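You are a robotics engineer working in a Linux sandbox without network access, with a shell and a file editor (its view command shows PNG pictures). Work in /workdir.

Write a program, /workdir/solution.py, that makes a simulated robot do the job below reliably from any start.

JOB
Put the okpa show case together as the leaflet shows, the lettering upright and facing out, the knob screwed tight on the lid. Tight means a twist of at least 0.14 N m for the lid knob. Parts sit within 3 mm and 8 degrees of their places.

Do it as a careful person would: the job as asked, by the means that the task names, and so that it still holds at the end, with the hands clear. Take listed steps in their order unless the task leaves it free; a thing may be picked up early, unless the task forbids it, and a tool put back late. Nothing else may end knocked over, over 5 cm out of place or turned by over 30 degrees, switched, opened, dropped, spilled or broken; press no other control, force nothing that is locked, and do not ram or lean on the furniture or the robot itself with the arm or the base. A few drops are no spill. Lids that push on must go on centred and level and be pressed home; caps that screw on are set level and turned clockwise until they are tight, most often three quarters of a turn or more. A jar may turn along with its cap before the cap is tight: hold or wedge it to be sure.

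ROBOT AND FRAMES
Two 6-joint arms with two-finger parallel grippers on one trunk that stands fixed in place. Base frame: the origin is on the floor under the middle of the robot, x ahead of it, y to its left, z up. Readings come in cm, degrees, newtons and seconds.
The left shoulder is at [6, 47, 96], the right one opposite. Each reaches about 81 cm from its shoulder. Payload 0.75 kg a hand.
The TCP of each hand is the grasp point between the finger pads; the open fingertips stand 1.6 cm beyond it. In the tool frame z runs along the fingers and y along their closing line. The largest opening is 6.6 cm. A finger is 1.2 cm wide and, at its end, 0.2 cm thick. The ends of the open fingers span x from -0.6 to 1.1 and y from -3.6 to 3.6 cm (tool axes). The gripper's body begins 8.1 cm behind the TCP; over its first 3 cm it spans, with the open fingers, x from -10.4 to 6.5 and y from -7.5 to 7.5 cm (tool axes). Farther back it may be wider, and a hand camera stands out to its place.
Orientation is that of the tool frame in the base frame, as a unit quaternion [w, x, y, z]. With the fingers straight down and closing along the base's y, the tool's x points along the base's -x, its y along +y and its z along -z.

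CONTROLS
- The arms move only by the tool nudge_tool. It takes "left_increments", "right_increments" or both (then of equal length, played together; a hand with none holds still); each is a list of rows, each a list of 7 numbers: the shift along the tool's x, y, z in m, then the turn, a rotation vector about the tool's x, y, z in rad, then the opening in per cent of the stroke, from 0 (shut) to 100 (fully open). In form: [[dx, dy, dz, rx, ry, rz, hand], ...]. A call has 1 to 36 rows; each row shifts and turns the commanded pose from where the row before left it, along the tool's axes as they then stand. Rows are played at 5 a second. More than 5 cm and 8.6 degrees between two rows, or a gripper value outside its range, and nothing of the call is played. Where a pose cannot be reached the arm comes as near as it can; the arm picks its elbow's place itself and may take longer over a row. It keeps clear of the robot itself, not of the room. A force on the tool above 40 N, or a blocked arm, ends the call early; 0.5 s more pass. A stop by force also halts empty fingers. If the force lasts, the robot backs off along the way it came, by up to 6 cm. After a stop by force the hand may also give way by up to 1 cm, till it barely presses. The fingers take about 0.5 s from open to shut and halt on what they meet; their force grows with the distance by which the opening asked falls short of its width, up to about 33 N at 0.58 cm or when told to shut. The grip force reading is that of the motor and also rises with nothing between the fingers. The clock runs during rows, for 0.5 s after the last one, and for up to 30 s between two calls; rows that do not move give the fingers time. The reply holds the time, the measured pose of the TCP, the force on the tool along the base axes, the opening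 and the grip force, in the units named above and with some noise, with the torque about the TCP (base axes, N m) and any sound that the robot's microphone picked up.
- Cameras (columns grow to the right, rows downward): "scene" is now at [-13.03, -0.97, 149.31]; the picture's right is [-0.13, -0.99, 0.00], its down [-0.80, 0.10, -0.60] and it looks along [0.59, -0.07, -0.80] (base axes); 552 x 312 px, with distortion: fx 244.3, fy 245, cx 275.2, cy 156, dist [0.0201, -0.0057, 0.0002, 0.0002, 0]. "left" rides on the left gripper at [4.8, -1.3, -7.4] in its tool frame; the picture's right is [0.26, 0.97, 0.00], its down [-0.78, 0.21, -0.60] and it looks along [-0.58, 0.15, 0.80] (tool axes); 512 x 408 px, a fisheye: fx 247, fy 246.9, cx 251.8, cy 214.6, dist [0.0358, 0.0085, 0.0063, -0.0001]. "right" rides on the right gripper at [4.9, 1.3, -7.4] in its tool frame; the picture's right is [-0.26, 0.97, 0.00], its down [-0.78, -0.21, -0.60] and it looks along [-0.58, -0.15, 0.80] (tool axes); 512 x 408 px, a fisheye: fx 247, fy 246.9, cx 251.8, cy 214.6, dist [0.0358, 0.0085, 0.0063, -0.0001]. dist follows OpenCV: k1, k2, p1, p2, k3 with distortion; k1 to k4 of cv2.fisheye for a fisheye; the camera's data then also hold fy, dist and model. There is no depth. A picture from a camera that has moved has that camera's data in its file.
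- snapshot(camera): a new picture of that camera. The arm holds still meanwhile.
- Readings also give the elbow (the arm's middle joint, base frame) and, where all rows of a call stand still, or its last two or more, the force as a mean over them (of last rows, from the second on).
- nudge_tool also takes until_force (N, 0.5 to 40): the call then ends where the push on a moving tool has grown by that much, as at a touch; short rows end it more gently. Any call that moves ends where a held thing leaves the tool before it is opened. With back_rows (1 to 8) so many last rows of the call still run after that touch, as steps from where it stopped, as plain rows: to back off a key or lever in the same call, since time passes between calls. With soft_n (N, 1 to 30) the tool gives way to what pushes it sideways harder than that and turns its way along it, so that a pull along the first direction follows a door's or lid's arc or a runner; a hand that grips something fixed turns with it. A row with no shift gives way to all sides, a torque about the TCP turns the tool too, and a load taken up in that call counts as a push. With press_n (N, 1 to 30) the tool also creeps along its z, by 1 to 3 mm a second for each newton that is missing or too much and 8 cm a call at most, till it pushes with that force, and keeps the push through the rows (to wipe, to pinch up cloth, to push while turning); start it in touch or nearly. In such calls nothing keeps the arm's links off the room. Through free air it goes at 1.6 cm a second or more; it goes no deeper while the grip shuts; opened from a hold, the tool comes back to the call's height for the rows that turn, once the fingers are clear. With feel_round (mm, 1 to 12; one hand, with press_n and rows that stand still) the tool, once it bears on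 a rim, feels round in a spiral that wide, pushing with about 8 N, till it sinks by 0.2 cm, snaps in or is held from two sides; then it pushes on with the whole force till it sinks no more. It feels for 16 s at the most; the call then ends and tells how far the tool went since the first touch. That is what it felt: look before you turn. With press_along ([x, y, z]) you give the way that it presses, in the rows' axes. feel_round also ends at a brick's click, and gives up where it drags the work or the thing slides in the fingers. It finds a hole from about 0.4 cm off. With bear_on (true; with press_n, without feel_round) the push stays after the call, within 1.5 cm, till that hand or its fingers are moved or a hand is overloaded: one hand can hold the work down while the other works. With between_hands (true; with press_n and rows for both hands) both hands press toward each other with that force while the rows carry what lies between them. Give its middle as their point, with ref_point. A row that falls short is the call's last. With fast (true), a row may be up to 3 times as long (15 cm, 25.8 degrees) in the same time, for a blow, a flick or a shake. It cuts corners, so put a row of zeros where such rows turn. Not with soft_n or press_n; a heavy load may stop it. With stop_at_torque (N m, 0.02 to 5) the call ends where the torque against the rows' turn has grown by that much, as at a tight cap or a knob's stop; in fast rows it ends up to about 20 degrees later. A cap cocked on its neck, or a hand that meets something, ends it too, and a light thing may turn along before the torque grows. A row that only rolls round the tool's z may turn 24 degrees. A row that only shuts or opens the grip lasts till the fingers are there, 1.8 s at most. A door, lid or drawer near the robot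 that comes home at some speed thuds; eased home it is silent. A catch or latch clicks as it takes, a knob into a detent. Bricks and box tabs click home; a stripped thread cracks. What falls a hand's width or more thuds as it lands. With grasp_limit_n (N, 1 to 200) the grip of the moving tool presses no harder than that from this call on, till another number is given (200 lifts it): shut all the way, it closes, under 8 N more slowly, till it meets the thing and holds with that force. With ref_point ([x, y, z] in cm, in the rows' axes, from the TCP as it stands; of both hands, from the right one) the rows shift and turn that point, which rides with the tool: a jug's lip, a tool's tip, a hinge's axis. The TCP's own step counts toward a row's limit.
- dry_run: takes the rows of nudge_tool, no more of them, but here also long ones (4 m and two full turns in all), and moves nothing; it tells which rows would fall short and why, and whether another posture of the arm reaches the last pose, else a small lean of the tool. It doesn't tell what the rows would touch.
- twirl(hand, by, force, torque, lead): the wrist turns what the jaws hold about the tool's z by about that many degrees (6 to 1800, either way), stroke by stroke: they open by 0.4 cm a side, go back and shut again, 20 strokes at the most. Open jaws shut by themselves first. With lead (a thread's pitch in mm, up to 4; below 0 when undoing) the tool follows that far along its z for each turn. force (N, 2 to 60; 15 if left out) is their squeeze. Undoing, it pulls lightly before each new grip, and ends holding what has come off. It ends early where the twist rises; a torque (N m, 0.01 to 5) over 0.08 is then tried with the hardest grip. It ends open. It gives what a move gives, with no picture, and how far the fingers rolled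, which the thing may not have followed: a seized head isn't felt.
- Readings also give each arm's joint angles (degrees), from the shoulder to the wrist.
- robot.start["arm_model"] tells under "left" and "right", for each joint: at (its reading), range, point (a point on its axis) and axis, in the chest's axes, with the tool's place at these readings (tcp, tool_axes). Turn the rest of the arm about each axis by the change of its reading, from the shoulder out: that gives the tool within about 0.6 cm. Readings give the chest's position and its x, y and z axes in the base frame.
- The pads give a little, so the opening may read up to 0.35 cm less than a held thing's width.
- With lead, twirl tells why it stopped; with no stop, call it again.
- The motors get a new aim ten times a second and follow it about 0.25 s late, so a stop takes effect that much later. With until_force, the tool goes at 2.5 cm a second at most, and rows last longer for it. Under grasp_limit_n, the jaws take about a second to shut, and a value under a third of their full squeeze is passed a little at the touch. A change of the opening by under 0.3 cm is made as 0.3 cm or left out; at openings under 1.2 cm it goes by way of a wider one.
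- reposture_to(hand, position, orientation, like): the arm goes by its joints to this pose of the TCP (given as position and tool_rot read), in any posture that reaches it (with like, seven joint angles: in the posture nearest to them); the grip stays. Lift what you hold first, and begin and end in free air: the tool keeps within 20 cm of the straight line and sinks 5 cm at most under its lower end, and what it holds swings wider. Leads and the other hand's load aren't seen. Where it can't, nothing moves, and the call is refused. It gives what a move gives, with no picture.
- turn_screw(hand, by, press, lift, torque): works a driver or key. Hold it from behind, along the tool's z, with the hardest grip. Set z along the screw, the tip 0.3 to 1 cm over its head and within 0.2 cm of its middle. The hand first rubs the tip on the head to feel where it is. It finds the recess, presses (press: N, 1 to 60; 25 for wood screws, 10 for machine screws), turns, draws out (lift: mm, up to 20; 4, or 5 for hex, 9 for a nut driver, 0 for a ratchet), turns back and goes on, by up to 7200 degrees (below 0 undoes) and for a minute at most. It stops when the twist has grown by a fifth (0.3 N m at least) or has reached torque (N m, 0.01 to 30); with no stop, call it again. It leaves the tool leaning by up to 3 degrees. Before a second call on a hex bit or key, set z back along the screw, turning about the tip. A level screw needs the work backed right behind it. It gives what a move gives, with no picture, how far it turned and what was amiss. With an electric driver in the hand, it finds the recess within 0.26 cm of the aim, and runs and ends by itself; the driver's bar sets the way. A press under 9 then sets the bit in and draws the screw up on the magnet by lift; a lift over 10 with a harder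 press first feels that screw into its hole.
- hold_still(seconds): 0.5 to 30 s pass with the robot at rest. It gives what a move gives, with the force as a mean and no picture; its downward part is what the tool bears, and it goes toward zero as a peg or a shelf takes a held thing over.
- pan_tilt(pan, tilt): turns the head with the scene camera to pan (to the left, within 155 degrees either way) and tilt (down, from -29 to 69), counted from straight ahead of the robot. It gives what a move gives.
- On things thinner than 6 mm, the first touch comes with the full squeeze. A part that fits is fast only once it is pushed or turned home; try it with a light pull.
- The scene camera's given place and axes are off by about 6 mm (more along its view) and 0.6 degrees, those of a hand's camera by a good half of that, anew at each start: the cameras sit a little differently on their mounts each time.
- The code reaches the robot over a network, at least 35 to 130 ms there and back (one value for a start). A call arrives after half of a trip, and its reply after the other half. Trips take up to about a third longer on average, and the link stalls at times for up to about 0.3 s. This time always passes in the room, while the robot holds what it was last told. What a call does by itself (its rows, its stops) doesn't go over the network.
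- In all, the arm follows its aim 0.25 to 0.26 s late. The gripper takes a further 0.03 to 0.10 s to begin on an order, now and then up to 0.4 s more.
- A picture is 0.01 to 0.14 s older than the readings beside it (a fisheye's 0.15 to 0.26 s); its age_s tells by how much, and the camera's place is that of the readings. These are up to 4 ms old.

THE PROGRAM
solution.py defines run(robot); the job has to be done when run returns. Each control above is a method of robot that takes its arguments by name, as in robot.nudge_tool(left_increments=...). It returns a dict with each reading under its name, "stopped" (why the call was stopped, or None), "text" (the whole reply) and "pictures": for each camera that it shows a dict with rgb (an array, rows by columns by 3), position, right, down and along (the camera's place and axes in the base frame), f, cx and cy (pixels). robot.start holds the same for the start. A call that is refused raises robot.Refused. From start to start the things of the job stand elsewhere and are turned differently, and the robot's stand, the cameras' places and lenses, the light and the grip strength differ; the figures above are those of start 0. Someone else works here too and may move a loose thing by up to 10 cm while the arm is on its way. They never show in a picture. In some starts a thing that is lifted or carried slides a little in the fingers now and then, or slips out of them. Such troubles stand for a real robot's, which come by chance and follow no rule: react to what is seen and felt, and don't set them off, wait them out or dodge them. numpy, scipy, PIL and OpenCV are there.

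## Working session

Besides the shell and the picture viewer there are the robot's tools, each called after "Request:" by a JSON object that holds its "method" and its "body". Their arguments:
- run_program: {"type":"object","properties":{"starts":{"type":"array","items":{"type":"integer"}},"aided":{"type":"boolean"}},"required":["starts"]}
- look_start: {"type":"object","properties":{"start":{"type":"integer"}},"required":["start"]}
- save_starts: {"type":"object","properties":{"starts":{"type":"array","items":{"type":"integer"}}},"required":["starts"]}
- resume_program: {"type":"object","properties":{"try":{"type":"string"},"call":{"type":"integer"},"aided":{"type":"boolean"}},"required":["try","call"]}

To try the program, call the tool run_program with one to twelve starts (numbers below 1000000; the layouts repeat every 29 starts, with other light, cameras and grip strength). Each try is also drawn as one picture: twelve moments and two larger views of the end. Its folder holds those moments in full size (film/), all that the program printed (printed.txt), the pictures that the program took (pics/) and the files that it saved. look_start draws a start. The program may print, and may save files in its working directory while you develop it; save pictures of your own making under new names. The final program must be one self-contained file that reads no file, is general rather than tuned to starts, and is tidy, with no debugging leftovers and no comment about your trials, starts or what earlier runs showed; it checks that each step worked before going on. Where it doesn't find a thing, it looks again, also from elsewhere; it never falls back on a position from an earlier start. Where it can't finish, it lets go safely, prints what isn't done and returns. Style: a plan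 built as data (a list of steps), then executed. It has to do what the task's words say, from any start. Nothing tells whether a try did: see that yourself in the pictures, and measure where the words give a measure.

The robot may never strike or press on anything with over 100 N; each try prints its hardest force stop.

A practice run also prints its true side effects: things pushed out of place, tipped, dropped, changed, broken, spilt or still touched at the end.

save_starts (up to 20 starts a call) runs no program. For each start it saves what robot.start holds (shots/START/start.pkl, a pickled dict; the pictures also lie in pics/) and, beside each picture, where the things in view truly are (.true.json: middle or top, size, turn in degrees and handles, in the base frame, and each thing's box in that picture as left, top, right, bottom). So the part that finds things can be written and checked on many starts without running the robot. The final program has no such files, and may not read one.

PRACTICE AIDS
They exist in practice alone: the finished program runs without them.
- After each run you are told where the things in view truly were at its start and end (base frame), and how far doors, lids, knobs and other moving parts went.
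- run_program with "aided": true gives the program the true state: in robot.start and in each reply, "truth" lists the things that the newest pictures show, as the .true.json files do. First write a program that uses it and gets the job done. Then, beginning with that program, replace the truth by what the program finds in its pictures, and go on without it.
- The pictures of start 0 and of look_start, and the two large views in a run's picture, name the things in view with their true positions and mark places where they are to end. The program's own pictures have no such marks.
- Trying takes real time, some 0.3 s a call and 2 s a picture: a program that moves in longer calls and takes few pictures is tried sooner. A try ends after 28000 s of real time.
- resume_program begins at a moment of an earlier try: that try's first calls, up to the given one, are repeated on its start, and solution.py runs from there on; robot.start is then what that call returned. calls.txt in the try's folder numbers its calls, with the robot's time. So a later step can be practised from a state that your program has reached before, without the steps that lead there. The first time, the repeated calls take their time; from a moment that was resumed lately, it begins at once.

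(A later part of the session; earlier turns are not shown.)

```bash
cd /workdir && cat src/c8*.py
```

```text
# ------------------------------------------------------------------------------------- the workshop

RESTING, IN_STAND, FALLEN = spread(0.7, 0.7, 0.02, 0.05, 0.05, 3), spread(0.1, 0.1, 0.1, 1, 1, 2), spread(0.5, 0.5, 0.8, 3, 3, 2)


class Part(Thing):
    """A part of the case.  Until it has a seat, it keeps where it was taken from and how far it has to rise to come free."""

    def __init__(self, world, name, parent, local, covariance, kind):
        super().__init__(world, name, parent, local, covariance, kind.shape)
        self.kind, self.seat, self.origin, self.rise = kind, None, (parent, local), kind.stand_depth
        self.alternatives, self.fallen, self.gripped, self.tried = [], False, None, Counter()

    @property
    def held(self):
        return isinstance(self.parent, Arm)

    @property
    def stray(self):
        """A part may have slid between the pads; a standing pane can only have moved along its slots."""
        if self.held:
            return seen_from(inv(self.local), spread(0.3, 0.01, 0.4, self.kind.give, 3, 0.3))
        return Thing.stray if self.shape.screens else spread(0.3, 0.02, 0, 0, 0, 0.1)

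    @property
    def screens(self):
        """In their rack the panes mirror each other too much to be seen through."""
        return self.shape.screens or self.shape.boxes * (self.parent is self.origin[0])

    def guesses(self, share):
        """A held part may have slid down or turned between the pads, and a fallen post may lie on any side."""
        out = [self.local @ change for change in self.alternatives + [turn('z', angle) for angle in (90, 180, 270) if self.fallen]]
        if self.held and share < CONVINCING:
            down, body = unit(-self.parent.pose[2, :3] * [1, 0, 1]), Space(boxes_of(self, np.eye(4)))
            starts = [shift(*slide * down) @ self.gripped for slide in np.arange(0, 5, 1.2)]
            starts += [self.local] * int(min(apart(start, self.local)[1] for start in starts) > 6)
            out += [turn('y', angle) @ start for start in starts for angle in (0, 9, -9, 18, -18)
                    if body.distance(apply(inv(start), PAD[None])).min() < 0.1]
        return out


@dataclass
class Transfer:
    """How a part gets into a seat of this depth: directly, or by way of a pose at which it changes hands."""
    part: Part
    base: Thing
    seat: np.ndarray
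    depth: float
    pick: Hold
    place: Hold
    cost: float
    relay: np.ndarray | None = None

    def tool(self, height):
        """The tool pose that puts the part, as it sits in the hand, this high over its seat."""
        return shift(z=height) @ self.base.pose @ self.seat @ inv(self.part.local)

    def errors(self):
        """Where each foot of the part is, counted from its place in the seat."""
        feet = np.c_[self.part.kind.feet, np.zeros(len(self.part.kind.feet))]
        return apply(inv(self.base.pose @ self.seat) @ self.part.pose, feet) - feet

    def beside(self, aside=(0, 0)):
        return np.abs(self.errors()[:, :2] - aside).max()

    def height(self):
        return self.errors()[:, 2].max()

    def clearance(self):
        return self.errors()[:, 2].min()

    def astray(self):
        return max(self.beside(), self.height())


class Workshop(Robot):
    """The robot with what it knows of the table, and its ways of moving about there."""

    def __init__(self, link):
        super().__init__(link)
        world = self.world
        self.table = Thing(world, 'table', None, shift(z=74), spread(0.001, 0.001, 0.4, 0.05, 0.05, 0.001), Shape([], [TABLE], []))
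        self.plinth = Thing(world, 'plinth', self.table, np.eye(4), RESTING, plinth_shape())
        self.leaflet = Thing(world, 'leaflet', self.table, np.eye(4), RESTING, leaflet_shape())
        self.boards = [Thing(world, name, self.table, np.eye(4), RESTING, shape)
                       for name, shape in (('post board', post_board_shape()), ('pane board', pane_board_shape()))]
        post, short, long = post_kind(), pane_kind(SHORT_PANE), pane_kind(LONG_PANE)
        self.posts = [Part(world, 'post', self.boards[0], stand, spread(0.05, 0.05, 0.02, 0.3, 0.3, 1), post) for stand in POST_STANDS]
        self.lettered, *self.short_panes, self.plain = self.panes = [
            Part(world, name, self.boards[1], stand, spread(0.15, 0.05, 0.02, 0.5, 0.05, 0.3), kind) for name, kind, stand
            in zip(('lettered pane', 'short pane', 'short pane', 'plain pane'), (long, short, short, long), PANE_STANDS)]
        self.frame, self.lid, self.knob = [Part(world, name, self.table, np.eye(4), RESTING, kind) for name, kind
                                           in (('top frame', frame_kind()), ('lid', lid_kind()), ('knob', knob_kind()))]
        self.parts = self.posts + self.panes + [self.frame, self.lid, self.knob]

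    def other(self, arm):
        return self.left if arm is self.right else self.right

    def space(self, without=(), arm=None):
        """Everything that stands about, the strips beside the boards, and the given arm with what it holds."""
        things = [self.table, self.plinth, self.leaflet, *self.boards, *[part for part in self.parts if not part.held]]
        boxes = [box for thing in things if thing.present and thing not in without for box in boxes_of(thing)]
        boxes += [(board.pose, block(22, 22, 0, height, 21, (gap + 22) * side))
                  for board, side in zip(self.boards, (1, -1)) if board.present for gap, height in ((17, 5), (22, 13))]
        if arm is not None:
            boxes += arm_boxes(arm) + (boxes_of(arm.held) if arm.held and arm.held not in without else [])
        return Space(boxes + [(np.eye(4), PLATFORM)])

    def home(self, arm):
        return shift(30, 40 * arm.side, 106) @ pointing(-25 * arm.side, 10)

    def load(self, arm):
        """Points on the held part in the tool's frame, and below them the room that it needs if it slides."""
        if arm.held is None:
            return None
        points = apply(arm.held.local, arm.held.shape.points(2.0))
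        return np.vstack([points, points - 1.5 * arm.pose[2, :3]])

    def drive(self, arm, goal, margins=(2.5, 1.0)):
        opening, space = arm.opening if arm.held else max(arm.opening, arm.grip * STROKE / 100), self.space(arm=self.other(arm))
        waypoints = next(filter(None, (route(arm, goal, space, opening, self.load(arm), margin) for margin in margins)), None)
        if waypoints is None:
            raise NoWay(f'no clear way for the {arm.name} arm')
        self.follow({arm: [q for leg in zip(waypoints, waypoints[1:]) for q in paced(leg, arm.side, 2.5 if arm.held else 3.5)]})

    def park(self, arm):
        if apart(arm.pose, self.home(arm))[0] > 3:
            self.drive(arm, self.home(arm))

    def travel(self, arm, goal):
        """Goes to a true tool pose by a clear way; the other arm steps aside if it has to."""
        other = self.other(arm)
        if other.held is None and Space(arm_boxes(other)).room(arm, [arm.posture(goal)], STROKE, self.load(arm))[0] < 3:
            self.park(other)
        try:
            self.drive(arm, goal, (2.5,))
        except NoWay:
            if other.held is None:
                self.park(other)
            self.drive(arm, goal)

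    def holds(self, kind, grasps, rest, rise, space, drops=(0.0,), leans=(0.0,)):
        """All holds with these grasps on a part at a resting pose, by arm and number of the grasp."""
        found = {}
        for arm, (i, (grasp, _)), lean in itertools.product(self.arms, enumerate(grasps), leans):
            if not (lean and (arm, i) in found and found[arm, i].cost < 1.5):
                way = hold(arm, kind, grasp, rest, rise, space, drops, lean)
                if way is not None and ((arm, i) not in found or way.cost < found[arm, i].cost):
                    found[arm, i] = way
        return found

    def transfer(self, part, base, seats, depth):
        """The best way to bring a part, from where it rests or from the hand, to one of these seats on the base."""
        kind, space, grasps = part.kind, self.space([part]), part.kind.grasps
        if part.held:
            grasps = grasps + [(inv(part.local), 0.0)]
            picks = {(part.parent, len(grasps) - 1): Hold(part.parent, inv(part.local), 0.0, PARTING)}
        else:
            picks = self.holds(kind, grasps, part.pose, part.rise + 1, space, leans=kind.leans)
        costs = [cost + part.tried[grasp.tobytes()] for grasp, cost in grasps]
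        places = [(seat, key, place) for seat in seats
                  for key, place in self.holds(kind, grasps, base.pose @ seat, depth + HOVER, space, kind.drops).items()]
        best = min((Transfer(part, base, seat, depth, picks[key], place, costs[key[1]] + picks[key].cost + place.cost)
                    for seat, key, place in places if key in picks), key=lambda option: option.cost, default=None)
        relays = [(RELAY_COST + 0.6 * costs[i] + pick.cost + costs[k] + place.cost, k, seat, pick, place)
                  for (arm, i), pick in picks.items() for seat, (taker, k), place in places if arm is not taker and k < len(kind.grasps)]
        tries = 0
        for cost, k, seat, pick, place in sorted(relays, key=lambda relay: relay[0]):
            if tries > 60 or (best is not None and best.cost < cost):
                break
            if sharing(kind, pick.grasp)[k]:
                tries, at = tries + 1, meeting(kind, pick, place, space)
                if at is not None:
                    return Transfer(part, base, seat, depth, pick, place, cost, at)
        return best

    def goal_for_plinth(self, front):
        """Each part goes in best by the arm that fetches it; the panes' rack leaves only some of their grasps free."""
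        def job(part, seat, side, relay, direct=None, turns=(0,)):
            seat, steep = shift(z=part.kind.seat_depth + HOVER) @ seat, [way for way in part.kind.grasps if way[0][2, 2] < -0.6]
            return [(side, steep if direct is None else direct, seat @ turn('z', angle), 0) for angle in turns] + [(-side, steep, seat, relay)]

        def free(pane):
            picks = self.holds(pane.kind, pane.kind.grasps, pane.pose, pane.rise + 1, self.space([pane]))
            return [pane.kind.grasps[i] for arm, i in picks if arm is self.right]

        lid_seat, knob, short = FRAME_SEAT @ LID_SEAT, self.knob, self.short_panes[0]
        jobs = [job(post, seat, 1, RELAY_COST) for post, seat in zip(self.posts, POST_SEATS)]
        jobs += [job(short, seat, -1, 2 * RELAY_COST, free(short), (0, 180)) for seat in SHORT_SEATS]
        jobs += [job(self.plain, seat, -1, RELAY_COST) for seat in LONG_SEATS]
        jobs += [job(self.frame, FRAME_SEAT, 1, np.inf), job(self.lid, lid_seat, -1, np.inf),
                 job(knob, lid_seat @ KNOB_SEAT, 1, np.inf)]
        from_above = upright(knob.kind.grasps)[:1]
        jobs += 3 * [[(side, from_above, shift(z=2) @ lid_seat @ KNOB_SEAT, extra) for side, extra in ((1, 0), (-1, 0.7))]]
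        return work_place(self.plinth, self.boards, front, jobs)


# ------------------------------------------------------------------------------------------ looking

class Observer(Workshop):
    """Finds the things and keeps track of them."""

    def __init__(self, link):
        super().__init__(link)
        self.patterns = {self.boards[0]: BOARD_PATTERN, self.boards[1]: PANE_BOARD_PATTERN, self.plinth: PLINTH_PATTERN,
                         self.frame: FRAME_PATTERN, self.leaflet: LEAFLET_PATTERN, self.lid: LID_PATTERN, self.knob: KNOB_PATTERN}
        self.lookalikes = {self.frame: [self.plinth], self.leaflet: [self.plinth], self.lid: [self.plinth, self.leaflet],
                           self.knob: [self.leaflet, self.lettered]}
        self.wanted, self.earlier, self.front = set(self.patterns), None, None
        for thing in self.wanted:
            thing.lost = True

    def regard(self, arm, *focus):
        """One picture, matched first to the large things and then to those in focus; returns what was seen."""
        picture, camera = self.snapshot(arm)
        large = [thing for thing in (self.plinth, *self.boards, self.frame, self.lid) if thing.present and thing not in focus]
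        large.sort(key=lambda thing: -self.world.in_view(picture, camera, thing))
        return [thing for thing in large + list(focus) if self.world.observe(picture, camera, thing)]

    def watch(self, arm, points, face, anew, busy=()):
        """Brings an arm's camera to where it sees these points, across a face if there is one, clear of the other arm's coming tool poses."""
        worker, points, here = self.other(arm), np.array(points), arm.camera.pose[:3, 3]
        boxes = [box for tool in busy for box in arm_boxes(worker, worker.posture(tool))]
        spaces, target = (self.space(arm=worker), Space(boxes)), points.mean(0)
        solids = [planes for member in self.world.members if member is not arm for planes in member.solids()]
        fingers = [ConvexHull(finger_corners(STROKE, side)).equations for side in (1, -1)]
        toward = heading(pose(np.c_[target - shoulder(arm.side), Y, Z]))
        options = []
        for tool in [arm.pose] + [shift(*target) @ pointing(toward + swing, tilt) @ shift(2, 0, -distance)
                                  for swing in range(-80, 81, 20) for tilt in (15, 30, 45, 60, 72) for distance in (13, 18, 24, 31)]:
            cost = strain(arm, arm.posture(tool))[0] if stretch(tool, arm.side) < REACH else np.inf
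            if np.isfinite(cost):
                eye, local = (tool @ arm.camera.local)[:3, 3], apply(inv(tool), points)
                ahead = unit(apply(inv(arm.camera.local), local))[:, 2] > np.cos(np.radians(44))
                seen = ahead & ~hidden(points, eye, solids) & ~hidden(local, arm.camera.local[:3, 3], fingers)
                aslant = 3 * max(0.0, 0.8 - abs(unit(eye - target) @ face))
                moving = 2 * (np.linalg.norm(eye - here) < 9) if anew else 0.15 * bool(options)
                options.append((aslant + 0.3 * cost + np.linalg.norm(eye - target) / 20 + 3 * (1 - seen.mean()) + moving, tool))
        arm.grip = 100.0
        for _, tool in sorted(options, key=lambda option: option[0]):
            if min(space.room(arm, [arm.posture(tool)], STROKE)[0] for space in spaces) > 3:
                if apart(tool, arm.pose)[0] > 0.5 or arm.opening < STROKE - 0.5:
                    self.travel(arm, tool)
                return

    def behold(self, arm, part, anew=False):
        """Takes a free arm's camera to a part and looks at it."""
        points = apply(part.pose, 1.02 * part.shape.points(8) + 0.1 * Z)
        self.watch(arm, points, part.pose[:3, :3] @ part.kind.face, anew)
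        return part in self.regard(arm, part)

    def nearest_arm(self, thing):
        return self.left if thing.pose[1, 3] > 0 else self.right

    def examine(self, part):
        """Looks closely, from two sides, at a part that was only seen from afar."""
        arm = self.nearest_arm(part)
        seen = [self.behold(arm, part, anew) for anew in (False, True)]
        part.alternatives = []
        if not any(seen):
            self.miss(part)

    def miss(self, thing):
        """The thing, or the board that it stands on, has to be searched for."""
        thing = thing.parent if thing.parent in self.boards else thing
        self.wanted.add(thing)
        self.world.loosen(thing, spread(0.7, 0.7, 0, 0, 0, 3))
        raise Trouble(f'the {thing.name} is not where it was')

    def on_table(self, boxes):
        return [(inv(self.table.pose) @ at, box) for at, box in boxes]

    def supports(self, thing):
        """What the thing may lie on: large things on the boards only, small ones on anything low."""
        if thing is self.knob or thing in self.posts:
            low = [other for other in (*self.boards, self.plinth, self.frame, self.lid) if other.present and other.parent is self.table]
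            return Heights(self.on_table([box for other in low for box in boxes_of(other)]))
        boards = [board for board in self.boards if board.present and thing in self.parts]
        return Heights(self.on_table([boxes_of(board)[0] for board in boards]))

    def locate(self, thing, survey, camera):
        """Searches a picture for a thing by its pattern."""
        pattern, heights, (xs, ys) = self.patterns[thing], self.supports(thing), TABLE_AREA
        if thing in self.boards:
            ys = ys[ys > 0] if thing is self.boards[0] else ys[ys < 0]
        ignore = [box for other in self.lookalikes.get(thing, []) if other.present for box in boxes_of(other)]
        place, score = survey.search(pattern, xs, ys, heights, self.on_table(ignore))
        print('  locate', thing.name, P6(place), '%.2f' % score)  # DEV
        if score < pattern.enough:
            return
        if abs(wrap(heading(place) - heading(thing.pose))) > 90:
            place = place @ turn('z', 180)
        local = heights.rest(place, pattern.sole)
        askew = spread(0, 0, 0.2, 1, 1, 0) * (local[2, 2] < 0.9999)
        self.world.put(thing, self.table, local, RESTING + askew + spread(5, 5, 0, 0, 0, 0))
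        self.world.fuse(thing, camera, inv(camera.pose) @ thing.pose, np.diag([1.5, 1.5, 0, 0, 0, 0]))
        self.wanted.discard(thing)
        if thing is self.knob:
            thing.alternatives = [inv(local) @ survey.along_sight(place, height) for height in (0, BOARD_TOP, RACK_TOP)]

    def trace(self, post, survey):
        """A post that lies somewhere shows as a change in the picture."""
        survey.compare(self.earlier)
        heights, stand = self.supports(post), post.origin[0].pose @ post.origin[1]
        ignore = boxes_of(post, stand) + arm_boxes(self.left) + arm_boxes(self.right)
        place, score = survey.search(POST_PATTERN, *TABLE_AREA, heights, self.on_table(ignore))
        print('  trace', P6(place), '%.2f' % score)  # DEV
        post.fallen = score >= POST_PATTERN.enough
        if not post.fallen:
            return
        places = [heights.rest(survey.along_sight(place, height), POST_PATTERN.sole) @ POST_LYING for height in (place[2, 3], 0, 0.9, 1.8, 2.7)]
        self.world.put(post, self.table, places[0], FALLEN)
        post.alternatives = [inv(places[0]) @ local @ turn('z', angle) for local in places[1:] for angle in (0, 90, 180, 270)]

    def search(self, arm):
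        picture, camera = self.snapshot(arm)
        survey = Survey(picture, inv(self.table.pose) @ camera.pose, self.front)
        self.front = survey.front
        for thing in [thing for thing in self.patterns if thing in self.wanted]:
            self.locate(thing, survey, camera)
        return survey

    def survey(self):
        """With the arms out of the way, searches for what is wanted; a dropped post or pane may be back in its stand."""
        for arm in self.arms:
            self.park(arm)
        survey, dropped = self.search(None), self.wanted.intersection(self.posts + self.panes)
        for part in dropped:
            self.world.put(part, *part.origin, IN_STAND)
            if part in self.posts:
                self.trace(part, survey)
        if not dropped and not any(post.fallen for post in self.posts):
            self.earlier = survey.picture
        self.wanted -= dropped
        self.regard(None)

    def lookouts(self):
        return [(arm, shift(x, y * arm.side, 100) @ pointing(-35 * arm.side, tilt))
                for x, y, tilt in ((38, 22, 15), (48, 38, 10), (52, 12, 20)) for arm in self.arms]

    def require(self, *things):
        """Makes sure that these things are found, with the hands' cameras if the scene camera does not show them."""
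        for arm, tool in self.lookouts():
            if not all(thing.present for thing in things) and arm.held is None:
                self.travel(arm, tool)
                self.regard(arm)
                self.search(arm)
        for thing in things:
            if not thing.present:
                raise Trouble(f'the {thing.name} is nowhere to be seen')

    def scout(self):
        """Finds the things, and learns from them how far the hands truly are from their readings."""
        for arm in self.arms:
            above = shift(z=max(0.0, 106 - arm.pose[2, 3])) @ arm.pose
            self.follow({arm: paced([arm.joints, arm.posture(above), arm.posture(self.home(arm))], arm.side)})
        self.turn_head(0, 50)
        self.front = None
        self.survey()
        for arm, tool in self.lookouts()[:2]:
            self.regard(arm)
            self.travel(arm, tool)
            if len(self.regard(arm)) < 2:
                self.wanted.update(self.patterns)
                arm.forget()
                raise Trouble(f'the {arm.name} hand does not see the table as expected')
        self.require(self.plinth, self.leaflet, *self.boards)
        self.front = Survey(self.earlier, inv(self.table.pose) @ self.scene_camera.pose).front
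```

```bash
cd /workdir && cat src/c9*.py
```

```text
# ----------------------------------------------------------------------------------------- handling

ASIDES = [(0, 0), (0, 0), (0, 0.15), (0, -0.15), (0.15, 0), (-0.15, 0), (0, 0)]
LET_GO, IN_GROOVES = spread(0.12, 0.12, 0.3, 1.2, 1.2, 1.5), spread(0.12, 0.04, 0.3, 0.2, 1, 0.3)
LEANING, LAID_IN = spread(0.12, 0.12, 0.06, 2.5, 2.5, 1.5), spread(0.1, 0.1, 0.03, 0.1, 0.1, 0.5)
TIGHT = 0.25


class Assembler(Observer):
    """The skills: fetching, handing over, setting in and screwing."""

    def holding(self, arm, part):
        return abs(arm.opening - part.kind.width + 0.08) < min(0.45, part.kind.width / 2)

    def approach(self, part, way):
        """Brings the open fingers round a part, looking as they near it; a pane shows only by what it stands in."""
        arm, expected = way.arm, part.pose
        arm.grip = 100 * part.kind.opening / STROKE
        for move, share in ((self.travel, 1), (self.glide, 0.4)):
            move(arm, way.tool(part.pose) @ exp(share * log(way.exit)))
            seen = self.regard(arm, part)
            if share == 1 and not (part.held or part in seen or (part.parent in seen and part not in self.posts)):
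                self.miss(part)
            if np.any(np.greater(apart(expected, part.pose), (2, 15))):
                raise Trouble(f'the {part.name} is not placed as it seemed')
        self.settle(arm, way.tool(part.pose))
        print('  at grasp', D6(way.tool(part.pose), arm.pose), S6(self.world.doubt(arm, part)))  # DEV

    def grab(self, part, way):
        arm, kind = way.arm, part.kind
        self.approach(part, way)
        self.set_grip(arm, 0)
        if not self.holding(arm, part):
            self.release(arm, kind.opening, way.exit)
            if part.held:
                raise Trouble(f'the second hand did not get hold of the {part.name}')
            self.miss(part)
        self.world.attach(part, arm)
        self.world.loosen(part, seen_from(inv(part.local), spread(0.04, 0.5, 0.04, 3, 0.7, 3)))
        squared = np.diag([0, 0.03 ** -2, 0, np.radians(kind.give) ** -2, 0, np.radians(kind.give) ** -2])
        self.world.fuse(arm, part, way.grasp, squared)
        arm.held, part.gripped, part.alternatives = part, part.local, []

    def release(self, arm, width, way):
        self.set_grip(arm, width)
        arm.held = None
        self.glide(arm, arm.pose @ way)

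    def recheck(self, arm, viewers, doubt=1.0):
        """Makes sure that the part is still in hand and measures anew how it sits there; returns what was seen."""
        part = arm.held
        if not self.holding(arm, part):
            raise Trouble(f'the {part.name} has slipped out')
        before = part.local  # DEV
        self.world.loosen(part, seen_from(inv(part.local), spread(0.1, 0.01, 0.15, part.kind.give, 1.5, 0.3) * doubt ** 2))
        seen = [thing for viewer in viewers for thing in self.regard(viewer, part)]
        print('  in hand moved', D6(inv(before), inv(part.local)), S6(self.world.doubt(arm, part)), arm.opening)  # DEV
        return seen

    def as_planned(self, way):
        part = way.arm.held
        distance, angle = apart(way.grasp, inv(part.local))
        if distance > 0.9 or angle > 7:
            raise Trouble(f'the {part.name} has shifted in the fingers')

    def fetch(self, part, way):
        """Takes a part and lifts it clear; one that slides and stays in its stand is let go again."""
        arm, parent = way.arm, part.parent
        self.grab(part, way)
        start, local = part.pose, inv(parent.pose) @ part.pose
        if parent is self.table and not part.fallen:
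            part.origin = parent, local
        self.glide(arm, raised(arm, shift(z=part.rise + 1) @ arm.pose, 2.5), 0.5)
        self.recheck(arm, [arm])
        lifted = (part.pose - start)[2, 3]
        if lifted < part.rise + 0.2:
            self.press(arm, shift(z=-lifted) @ arm.pose)
            self.world.put(part, parent, local, IN_STAND)
            self.release(arm, part.kind.opening, way.exit)
            raise Trouble(f'the {part.name} did not come free')
        self.as_planned(way)

    def hand_over(self, move):
        part, giver, taker = move.part, move.pick.arm, move.place.arm
        self.travel(giver, move.relay @ inv(part.local))
        self.recheck(giver, [giver])
        if not self.behold(taker, part):
            self.behold(taker, part, anew=True)
        self.as_planned(move.pick)
        self.grab(part, replace(move.place, exit=PARTING))
        self.release(giver, part.kind.opening, PARTING)
        self.recheck(taker, self.arms)

    def attend(self, move, anew):
        """Brings the camera of the free hand to bear on the seat."""
        kind, seat = move.part.kind, move.base.pose @ move.seat
        busy = [move.tool(height) @ way for height in (0, move.depth / 2, move.depth) for way in (np.eye(4), move.place.exit) if move.part.held]
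        self.watch(self.other(move.place.arm), apply(seat, kind.sights), seat[:3, :3] @ kind.face, anew, busy)

    def bring(self, move):
        """Holds the part over its seat, with the other hand's camera on the spot."""
        part, arm = move.part, move.place.arm
        self.travel(arm, raised(arm, move.tool(move.depth + HOVER), 2.0))
        for anew in (False, True):
            self.attend(move, anew)
            seen = self.recheck(arm, (arm, self.other(arm)), 2.0)
            if part in seen and move.base in seen + [self.table]:
                break
        if move.base not in seen + [self.table]:
            self.miss(move.base)
        self.as_planned(move.place)

    def enter(self, move, aside, strict):
        """Lines the part up while it comes down, then dips it; tells whether it went in or met the rim."""
        arm, depth = move.place.arm, move.depth
        helper, offset = self.other(arm), shift(*(move.base.pose @ move.seat)[:3, :2] @ np.array(aside))
        self.glide(arm, offset @ move.tool(depth + 1.0), 0.4)
        self.recheck(arm, (arm, helper), 0.7)
        self.as_planned(move.place)
        for height in (0.7, 0.5, 0.35, 0.3, 0.3):
            self.glide(arm, offset @ move.tool(depth + height), 0.3)
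            self.regard(arm, move.part)
            print('   line', D6(move.base.pose @ move.seat, move.part.pose))  # DEV
            if height < 0.6 and move.beside(aside) < 0.12:
                break
        for dip, felt, seen in [(1.2, 0.25, 0.4 if strict else -1)] if depth < 1 else [(0.9, 0.25, 0.3), (1.8, 1.0, 0.8)]:
            self.press(arm, shift(z=depth - dip - move.height()) @ arm.pose if dip > 1.5 else offset @ move.tool(depth - dip), 0.3)
            print('  felt', D6(move.base.pose @ move.seat, move.part.pose), '%.2f' % (move.height() - depth), arm.force)  # DEV
            if move.height() > depth - felt:
                return False
            self.world.loosen(arm, arm.stray / 4)
            self.recheck(arm, [helper], 1.5)
            print('  dip', D6(move.base.pose @ move.seat, move.part.pose), '%.2f %.2f' % (move.beside(), move.height() - depth), arm.force)  # DEV
            if move.height() > depth - seen:
                return False
        return True

    def glazing(self, move):
        return move.part in self.panes and move.base is self.plinth

    def splayed(self, move):
        """Whether the posts at a pane's ends lean apart, as they do when an end has missed its groove."""
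        posts = sorted(self.posts, key=lambda post: apart(post.local, move.seat)[0])[:2]
        for look in range(3):
            if look:
                self.attend(move, True)
            picture, camera = self.snapshot(self.other(move.place.arm))
            fits = [self.world.measure(picture, camera, post, post.local) for post in posts]
            print('  fits', [fit and float(round(fit.share, 2)) for fit in fits])  # DEV
            if all(fit is not None and fit.good for fit in fits):
                first, second = (apply(inv(fit.camera), [0 * Z, POST_LENGTH * Z]) for fit in fits)
                feet, tops = np.linalg.norm(first - second, axis=1)
                print('  splay %.2f' % (tops - feet), move.part.held, [(t['centre'], t['tilt']) for p in posts for t in tr(self.link, p)])  # DEV
                return tops - feet > 0.85
        return False

    def lower(self, move, strict):
        """Takes a part that has entered down to its seat; tells whether it got there."""
        arm, last = move.place.arm, move.place.drop - 0.7
        for height in (10, 7.5, 5, 2.3) if self.glazing(move) else (last,):
            self.press(arm, move.tool(height), 0.6)
            print('  down', height, D6(move.base.pose @ move.seat, move.part.pose), arm.force)  # DEV
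            if move.depth > 1 and move.height() > max(height, 0) + 0.9:
                return False
        if self.glazing(move):
            if strict and self.splayed(move):
                return False
            self.press(arm, move.tool(max(last, 0.3)), 0.6)
        return True

    def insert(self, move):
        arm = move.place.arm
        for attempt, aside in enumerate(ASIDES):
            if self.enter(move, aside, attempt < 2) and self.lower(move, attempt < 5):
                return
            self.press(arm, shift(z=move.depth + 1.2 - move.clearance()) @ arm.pose, 0.6)
        raise Trouble(f'the {move.part.name} does not go in')

    def confirm(self, move):
        """Looks whether a part that was let go sits in its seat."""
        part, arm = move.part, move.place.arm
        if self.glazing(move) and self.splayed(move):
            self.world.put(part, move.base, shift(z=1.2) @ move.seat, IN_GROOVES)
            part.rise = move.depth - 1
            raise Trouble(f'the {part.name} is wedged between the posts')
        opaque = part not in self.panes
        part.alternatives = [shift(z=height) for height in (0.8, 1.7) if opaque and height < move.depth + 0.5]
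        seen = any([part in self.regard(viewer, part) for viewer in (self.other(arm), arm)])
        for viewer in (self.other(arm), arm):
            if not seen or (opaque and move.astray() > 0.4):
                seen = self.behold(viewer, part, True) or seen
        print('  left', seen, D6(move.seat, part.local), S6(self.world.doubt(part, move.base)))  # DEV
        part.alternatives, part.fallen, part.rise = [], False, max(move.depth - move.clearance(), 0.5)
        if not seen:
            self.lose(part)
            raise Trouble(f'the {part.name} is not to be seen in its place')
        if opaque and move.astray() > 0.45:
            raise Trouble(f'the {part.name} does not sit right')

    def carry_out(self, move):
        part, arm = move.part, move.place.arm
        print(describe(move))  # DEV
        if not part.held:
            part.tried[move.pick.grasp.tobytes()] += 0.5
            self.fetch(part, move.pick)
        if move.relay is not None:
            self.hand_over(move)
        self.bring(move)
        try:
            self.insert(move)
            self.press(arm, arm.pose)
        except Trouble:
            self.take(self.link.hold_still(seconds=1))
            if self.holding(arm, part):
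                raise
        self.world.put(part, move.base, move.seat, IN_GROOVES if self.glazing(move) else LET_GO)
        self.release(arm, part.kind.opening, move.place.exit)
        self.confirm(move)

    def set_back(self, part):
        """Returns the part in hand to where it was taken from."""
        parent, local = part.origin
        move = self.transfer(part, parent, [local @ turn('z', angle) for angle in ((0, 90, 180, 270) if part in self.posts else (0,))],
                             part.kind.stand_depth)
        if move is None:
            raise Trouble(f'no way to set the {part.name} back')
        self.carry_out(move)

    def choose(self, parts, base, seats):
        """The handiest transfer of one of these parts; a fallen post may go in with either end first."""
        options = []
        for part in parts:
            for local in [part.local] + [part.local @ POST_FLIP] * (part.fallen and not part.held):
                before, part.local = part.local, local
                options.append((self.transfer(part, base, seats, part.kind.seat_depth), local))
                part.local = before
        move, local = min((option for option in options if option[0]), key=lambda option: option[0].cost, default=(None, None))
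        if move is not None and move.part.fallen and not move.part.held:
            self.world.put(move.part, move.part.parent, local, spread(0.2, 0.2, 0.3, 1, 1, 1))
        return move

    def fit(self, parts, base, places, turns):
        """Builds one of these parts into the free place that is farthest from where they are kept."""
        loose = [part for part in parts if part.seat is None]
        if base in self.wanted or not any(part.held for part in loose):
            self.survey()
        self.require(base, *loose)
        loose = [part for part in loose if part.held or part.parent is base] or loose
        for part in [part for part in loose if part.alternatives]:
            self.examine(part)
        free = [place for place in places if all(part.seat is None or part.parent is not base or apart(place, part.seat)[0] > 1 for part in self.parts)]
        keeper = shoulder(1 if parts is self.posts else -1)
        place = max(free, key=lambda place: np.linalg.norm((base.pose @ place)[:3, 3] - keeper))
        move = self.choose(loose, base, [place @ turn('z', angle) for angle in turns])
        if move is None:
            if loose[0].held:
                self.set_back(loose[0])
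            raise Trouble(f'no way to bring the {loose[0].name} to its place')
        self.carry_out(move)
        self.build_in(move)

    def build_in(self, move):
        part = move.part
        part.seat = move.seat
        self.patterns.pop(part, None)
        self.world.put(part, move.base, move.seat, LEANING if part in self.posts + self.panes else LAID_IN)
        if part is self.frame:
            self.patterns.pop(self.plinth, None)
        if part in self.posts:
            self.plinth.shape = replace(self.plinth.shape, edges=self.plinth.shape.edges + [edge.moved(move.seat) for edge in part.shape.edges])

    def tighten(self):
        """Twirls the knob until the wrist meets the tight torque twice in a row."""
        knob, stops = self.knob, 0
        ways = self.holds(knob.kind, upright(knob.kind.grasps), knob.pose, 0, self.space([knob])).values()
        if not ways:
            raise Trouble('the knob is out of reach from above')
        way = min(ways, key=lambda way: way.cost + abs(way.arm.posture(way.tool(knob.pose))[5] - 20 * way.arm.side) / 100)
        for _ in range(12):
            self.approach(knob, way)
            reply = self.take(self.link.twirl(hand=way.arm.name, by=450, torque=TIGHT, lead=1.0))
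            print('twirl', reply['stopped'], reply.get('fingers rolled'), reply.get('strokes'), tr(self.link, knob))  # DEV
            way.arm.anchor()
            self.release(way.arm, STROKE, way.exit)
            self.world.loosen(knob, spread(0.02, 0.02, 0.12, 0, 0, 0))
            self.world.loosen(self.plinth, spread(0.2, 0.2, 0, 0, 0, 2))
            self.regard(way.arm, knob)
            print('screwed', P6(knob.local), P6(self.plinth.pose))  # DEV
            stops = stops + 1 if 'torque asked for' in (reply['stopped'] or '') else 0
            if stops == 2:
                return
        raise Trouble('the knob does not get tight')

    def socket_grips(self, goal):
        """For each arm a tool pose, in the plinth's frame, with the shut fingers' tip square in the mouth of a socket."""
        space, options = self.space([self.plinth]), {}
        for arm, corner in itertools.product(self.arms, CORNERS):
            mouth = self.plinth.pose @ shift(*SOCKET_AT * corner, PLINTH_TOP)
            toward = heading(pose(np.c_[mouth[:3, 3] - shoulder(arm.side), Y, Z]))
            for tilt, swing in itertools.product(range(10, 41, 5), (0, -20, 20)):
                square = wrap(toward + swing - heading(mouth), 90)
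                tool = shift(*mouth[:3, 3]) @ pointing(toward + swing, tilt, square) @ shift(-0.35, 0, -1.56)
                postures = [arm.posture(shift(z=height) @ tool) for height in (-1, 5)]
                arrival = arm.posture(shift(*apply(goal @ inv(self.plinth.pose), mouth[:3, 3]) - mouth[:3, 3] - Z) @ tool)
                cost = strain(arm, postures).max() + min(strain(arm, arrival)[0], 6) + (tilt / 25) ** 2 + abs(swing) / 100
                if stretch(shift(z=5) @ tool, arm.side) < REACH and space.room(arm, postures, 0).min() > 0:
                    options.setdefault(arm, []).append((cost, corner, tool))
        pairs = sorted(itertools.product(*[options.get(arm, []) for arm in self.arms]), key=lambda pair: pair[0][0] + pair[1][0])
        for (_, corner, left), (_, other, right) in pairs:
            coming = [self.right.posture(shift(z=height) @ right) for height in (0, 5)]
            if corner != other and Space(arm_boxes(self.left, self.left.posture(left))).room(self.right, coming, 0).min() > 1.5:
                return {self.left: inv(self.plinth.pose) @ left, self.right: inv(self.plinth.pose) @ right}
        raise Trouble('the plinth is out of reach')

    def draw_plinth(self):
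        """Slides the plinth, with a fingertip of each hand in a socket, to where both arms reach all of its seats."""
        if self.wanted:
            self.survey()
        plinth, goal = self.plinth, self.goal_for_plinth(self.front)
        if np.all(np.less(apart(plinth.pose, goal), (1.5, 4))):
            return
        grips = self.socket_grips(goal)
        for arm, grip in grips.items():
            arm.grip = 0.0
            (self.travel if arm is self.left else self.drive)(arm, shift(z=5) @ plinth.pose @ grip)
            for move, back in ((self.glide, 2.0), (self.settle, 0.6)):
                if plinth not in self.regard(arm):
                    self.miss(plinth)
                move(arm, plinth.pose @ grip @ shift(z=-back))
        for arm, grip in grips.items():
            self.press(arm, plinth.pose @ grip @ shift(z=1.1))
        tips = {arm: apply(inv(plinth.pose) @ arm.pose, [0.35, 0, 1.56]) for arm in grips}
        print('  tips', *tips.values())  # DEV
        if max(tip[2] for tip in tips.values()) > PLINTH_TOP - 0.25:
            raise Trouble('a fingertip is not in its socket')
        self.play({arm: arm.aims([arm.posture(shift(*apply(at, tip) - apply(plinth.pose, tip)) @ arm.pose)
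                                  for at in between(plinth.pose, goal, 0.8, 2)]) for arm, tip in tips.items()})
        self.world.put(plinth, self.table, inv(self.table.pose) @ goal, RESTING)
        self.follow({arm: arm.line(shift(z=4) @ arm.pose @ shift(z=-2)) for arm in grips})
        if not any([plinth in self.regard(arm) for arm in grips]):
            self.miss(plinth)
        print('plinth', P6(goal), P6(plinth.pose))  # DEV
        if not np.all(np.less(apart(plinth.pose, goal), (2, 6))):
            raise Trouble('the plinth did not follow the fingers')

    def lose(self, part):
        part.parent, part.local, part.lost, part.rise = self.table, np.eye(4), True, part.kind.stand_depth
        self.wanted.add(part)

    def recover(self):
        """After a trouble: notes what has been dropped, and draws empty hands back from what they are close to."""
        self.take(self.link.hold_still(seconds=1))
        for arm in self.arms:
            self.world.loosen(arm, arm.stray)
            if arm.held and not self.holding(arm, arm.held):
                self.lose(arm.held)
                arm.held = None
            if arm.held is None and self.space().room(arm, [arm.joints], arm.opening)[0] < 1:
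                self.press(arm, raised(arm, arm.pose @ shift(z=-3), 3), 0.8)

    def withdraw(self):
        """Lets go of what is in hand, back in its stand or else set down, and takes the hands clear."""
        for arm in self.arms:
            if arm.held:
                with contextlib.suppress(Trouble):
                    self.set_back(arm.held)
        for arm in self.arms:
            if arm.held:
                part = arm.held
                self.press(arm, shift(z=-self.space([part]).drop(apply(part.pose, part.shape.points()))) @ arm.pose, 0.8)
                self.world.attach(part, self.table)
                self.release(arm, part.kind.opening, PARTING)
        for arm in self.arms:
            self.park(arm)


# ----------------------------------------------------------------------------------------- the plan

@dataclass
class Step:
    task: str
    action: callable
    arguments: tuple = ()
    attempts: int = 9


def plan(job):
    plinth, either_way = job.plinth, (0, 180)
    return [Step('find the parts', job.scout, attempts=3),
            Step('draw the plinth within reach', job.draw_plinth, attempts=4),
            *[Step(f'stand post {n} in the plinth', job.fit, (job.posts, plinth, POST_SEATS, (0,))) for n in (1, 2, 3, 4)],
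            *[Step(f'slide in short pane {n}', job.fit, (job.short_panes, plinth, SHORT_SEATS, either_way)) for n in (1, 2)],
            Step('slide in the plain long pane', job.fit, ([job.plain], plinth, LONG_SEATS, either_way)),
            Step('slide in the lettered pane, lettering outward', job.fit, ([job.lettered], plinth, LONG_SEATS, (0,))),
            Step('set the top frame on the posts', job.fit, ([job.frame], plinth, [FRAME_SEAT], either_way)),
            Step('lay the lid in the frame', job.fit, ([job.lid], job.frame, [LID_SEAT], either_way)),
            Step('set the knob on the stud', job.fit, ([job.knob], job.lid, [KNOB_SEAT], range(0, 360, 72))),
            Step('screw the knob tight', job.tighten, attempts=3)]


def execute(job, step):
    """Tries a step until its own checks pass; tells whether they did."""
    for _ in range(step.attempts):
        try:
            step.action(*step.arguments)
            done(job, step)  # DEV
            return True
        except (Trouble, job.link.Refused) as trouble:
            print(f'{step.task}: {trouble}')
            troubled(job, step, trouble)  # DEV
            job.recover()
    return False


def run(robot):
    job = Assembler(robot)
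    steps = plan(job)
    while steps and execute(job, steps[0]):
        steps.pop(0)
    try:
        job.withdraw()
    except (Trouble, robot.Refused) as trouble:
        print(f'take the hands clear: {trouble}')
    print('Not done: ' + '; '.join(step.task for step in steps) if steps else 'The show case is together.')
```

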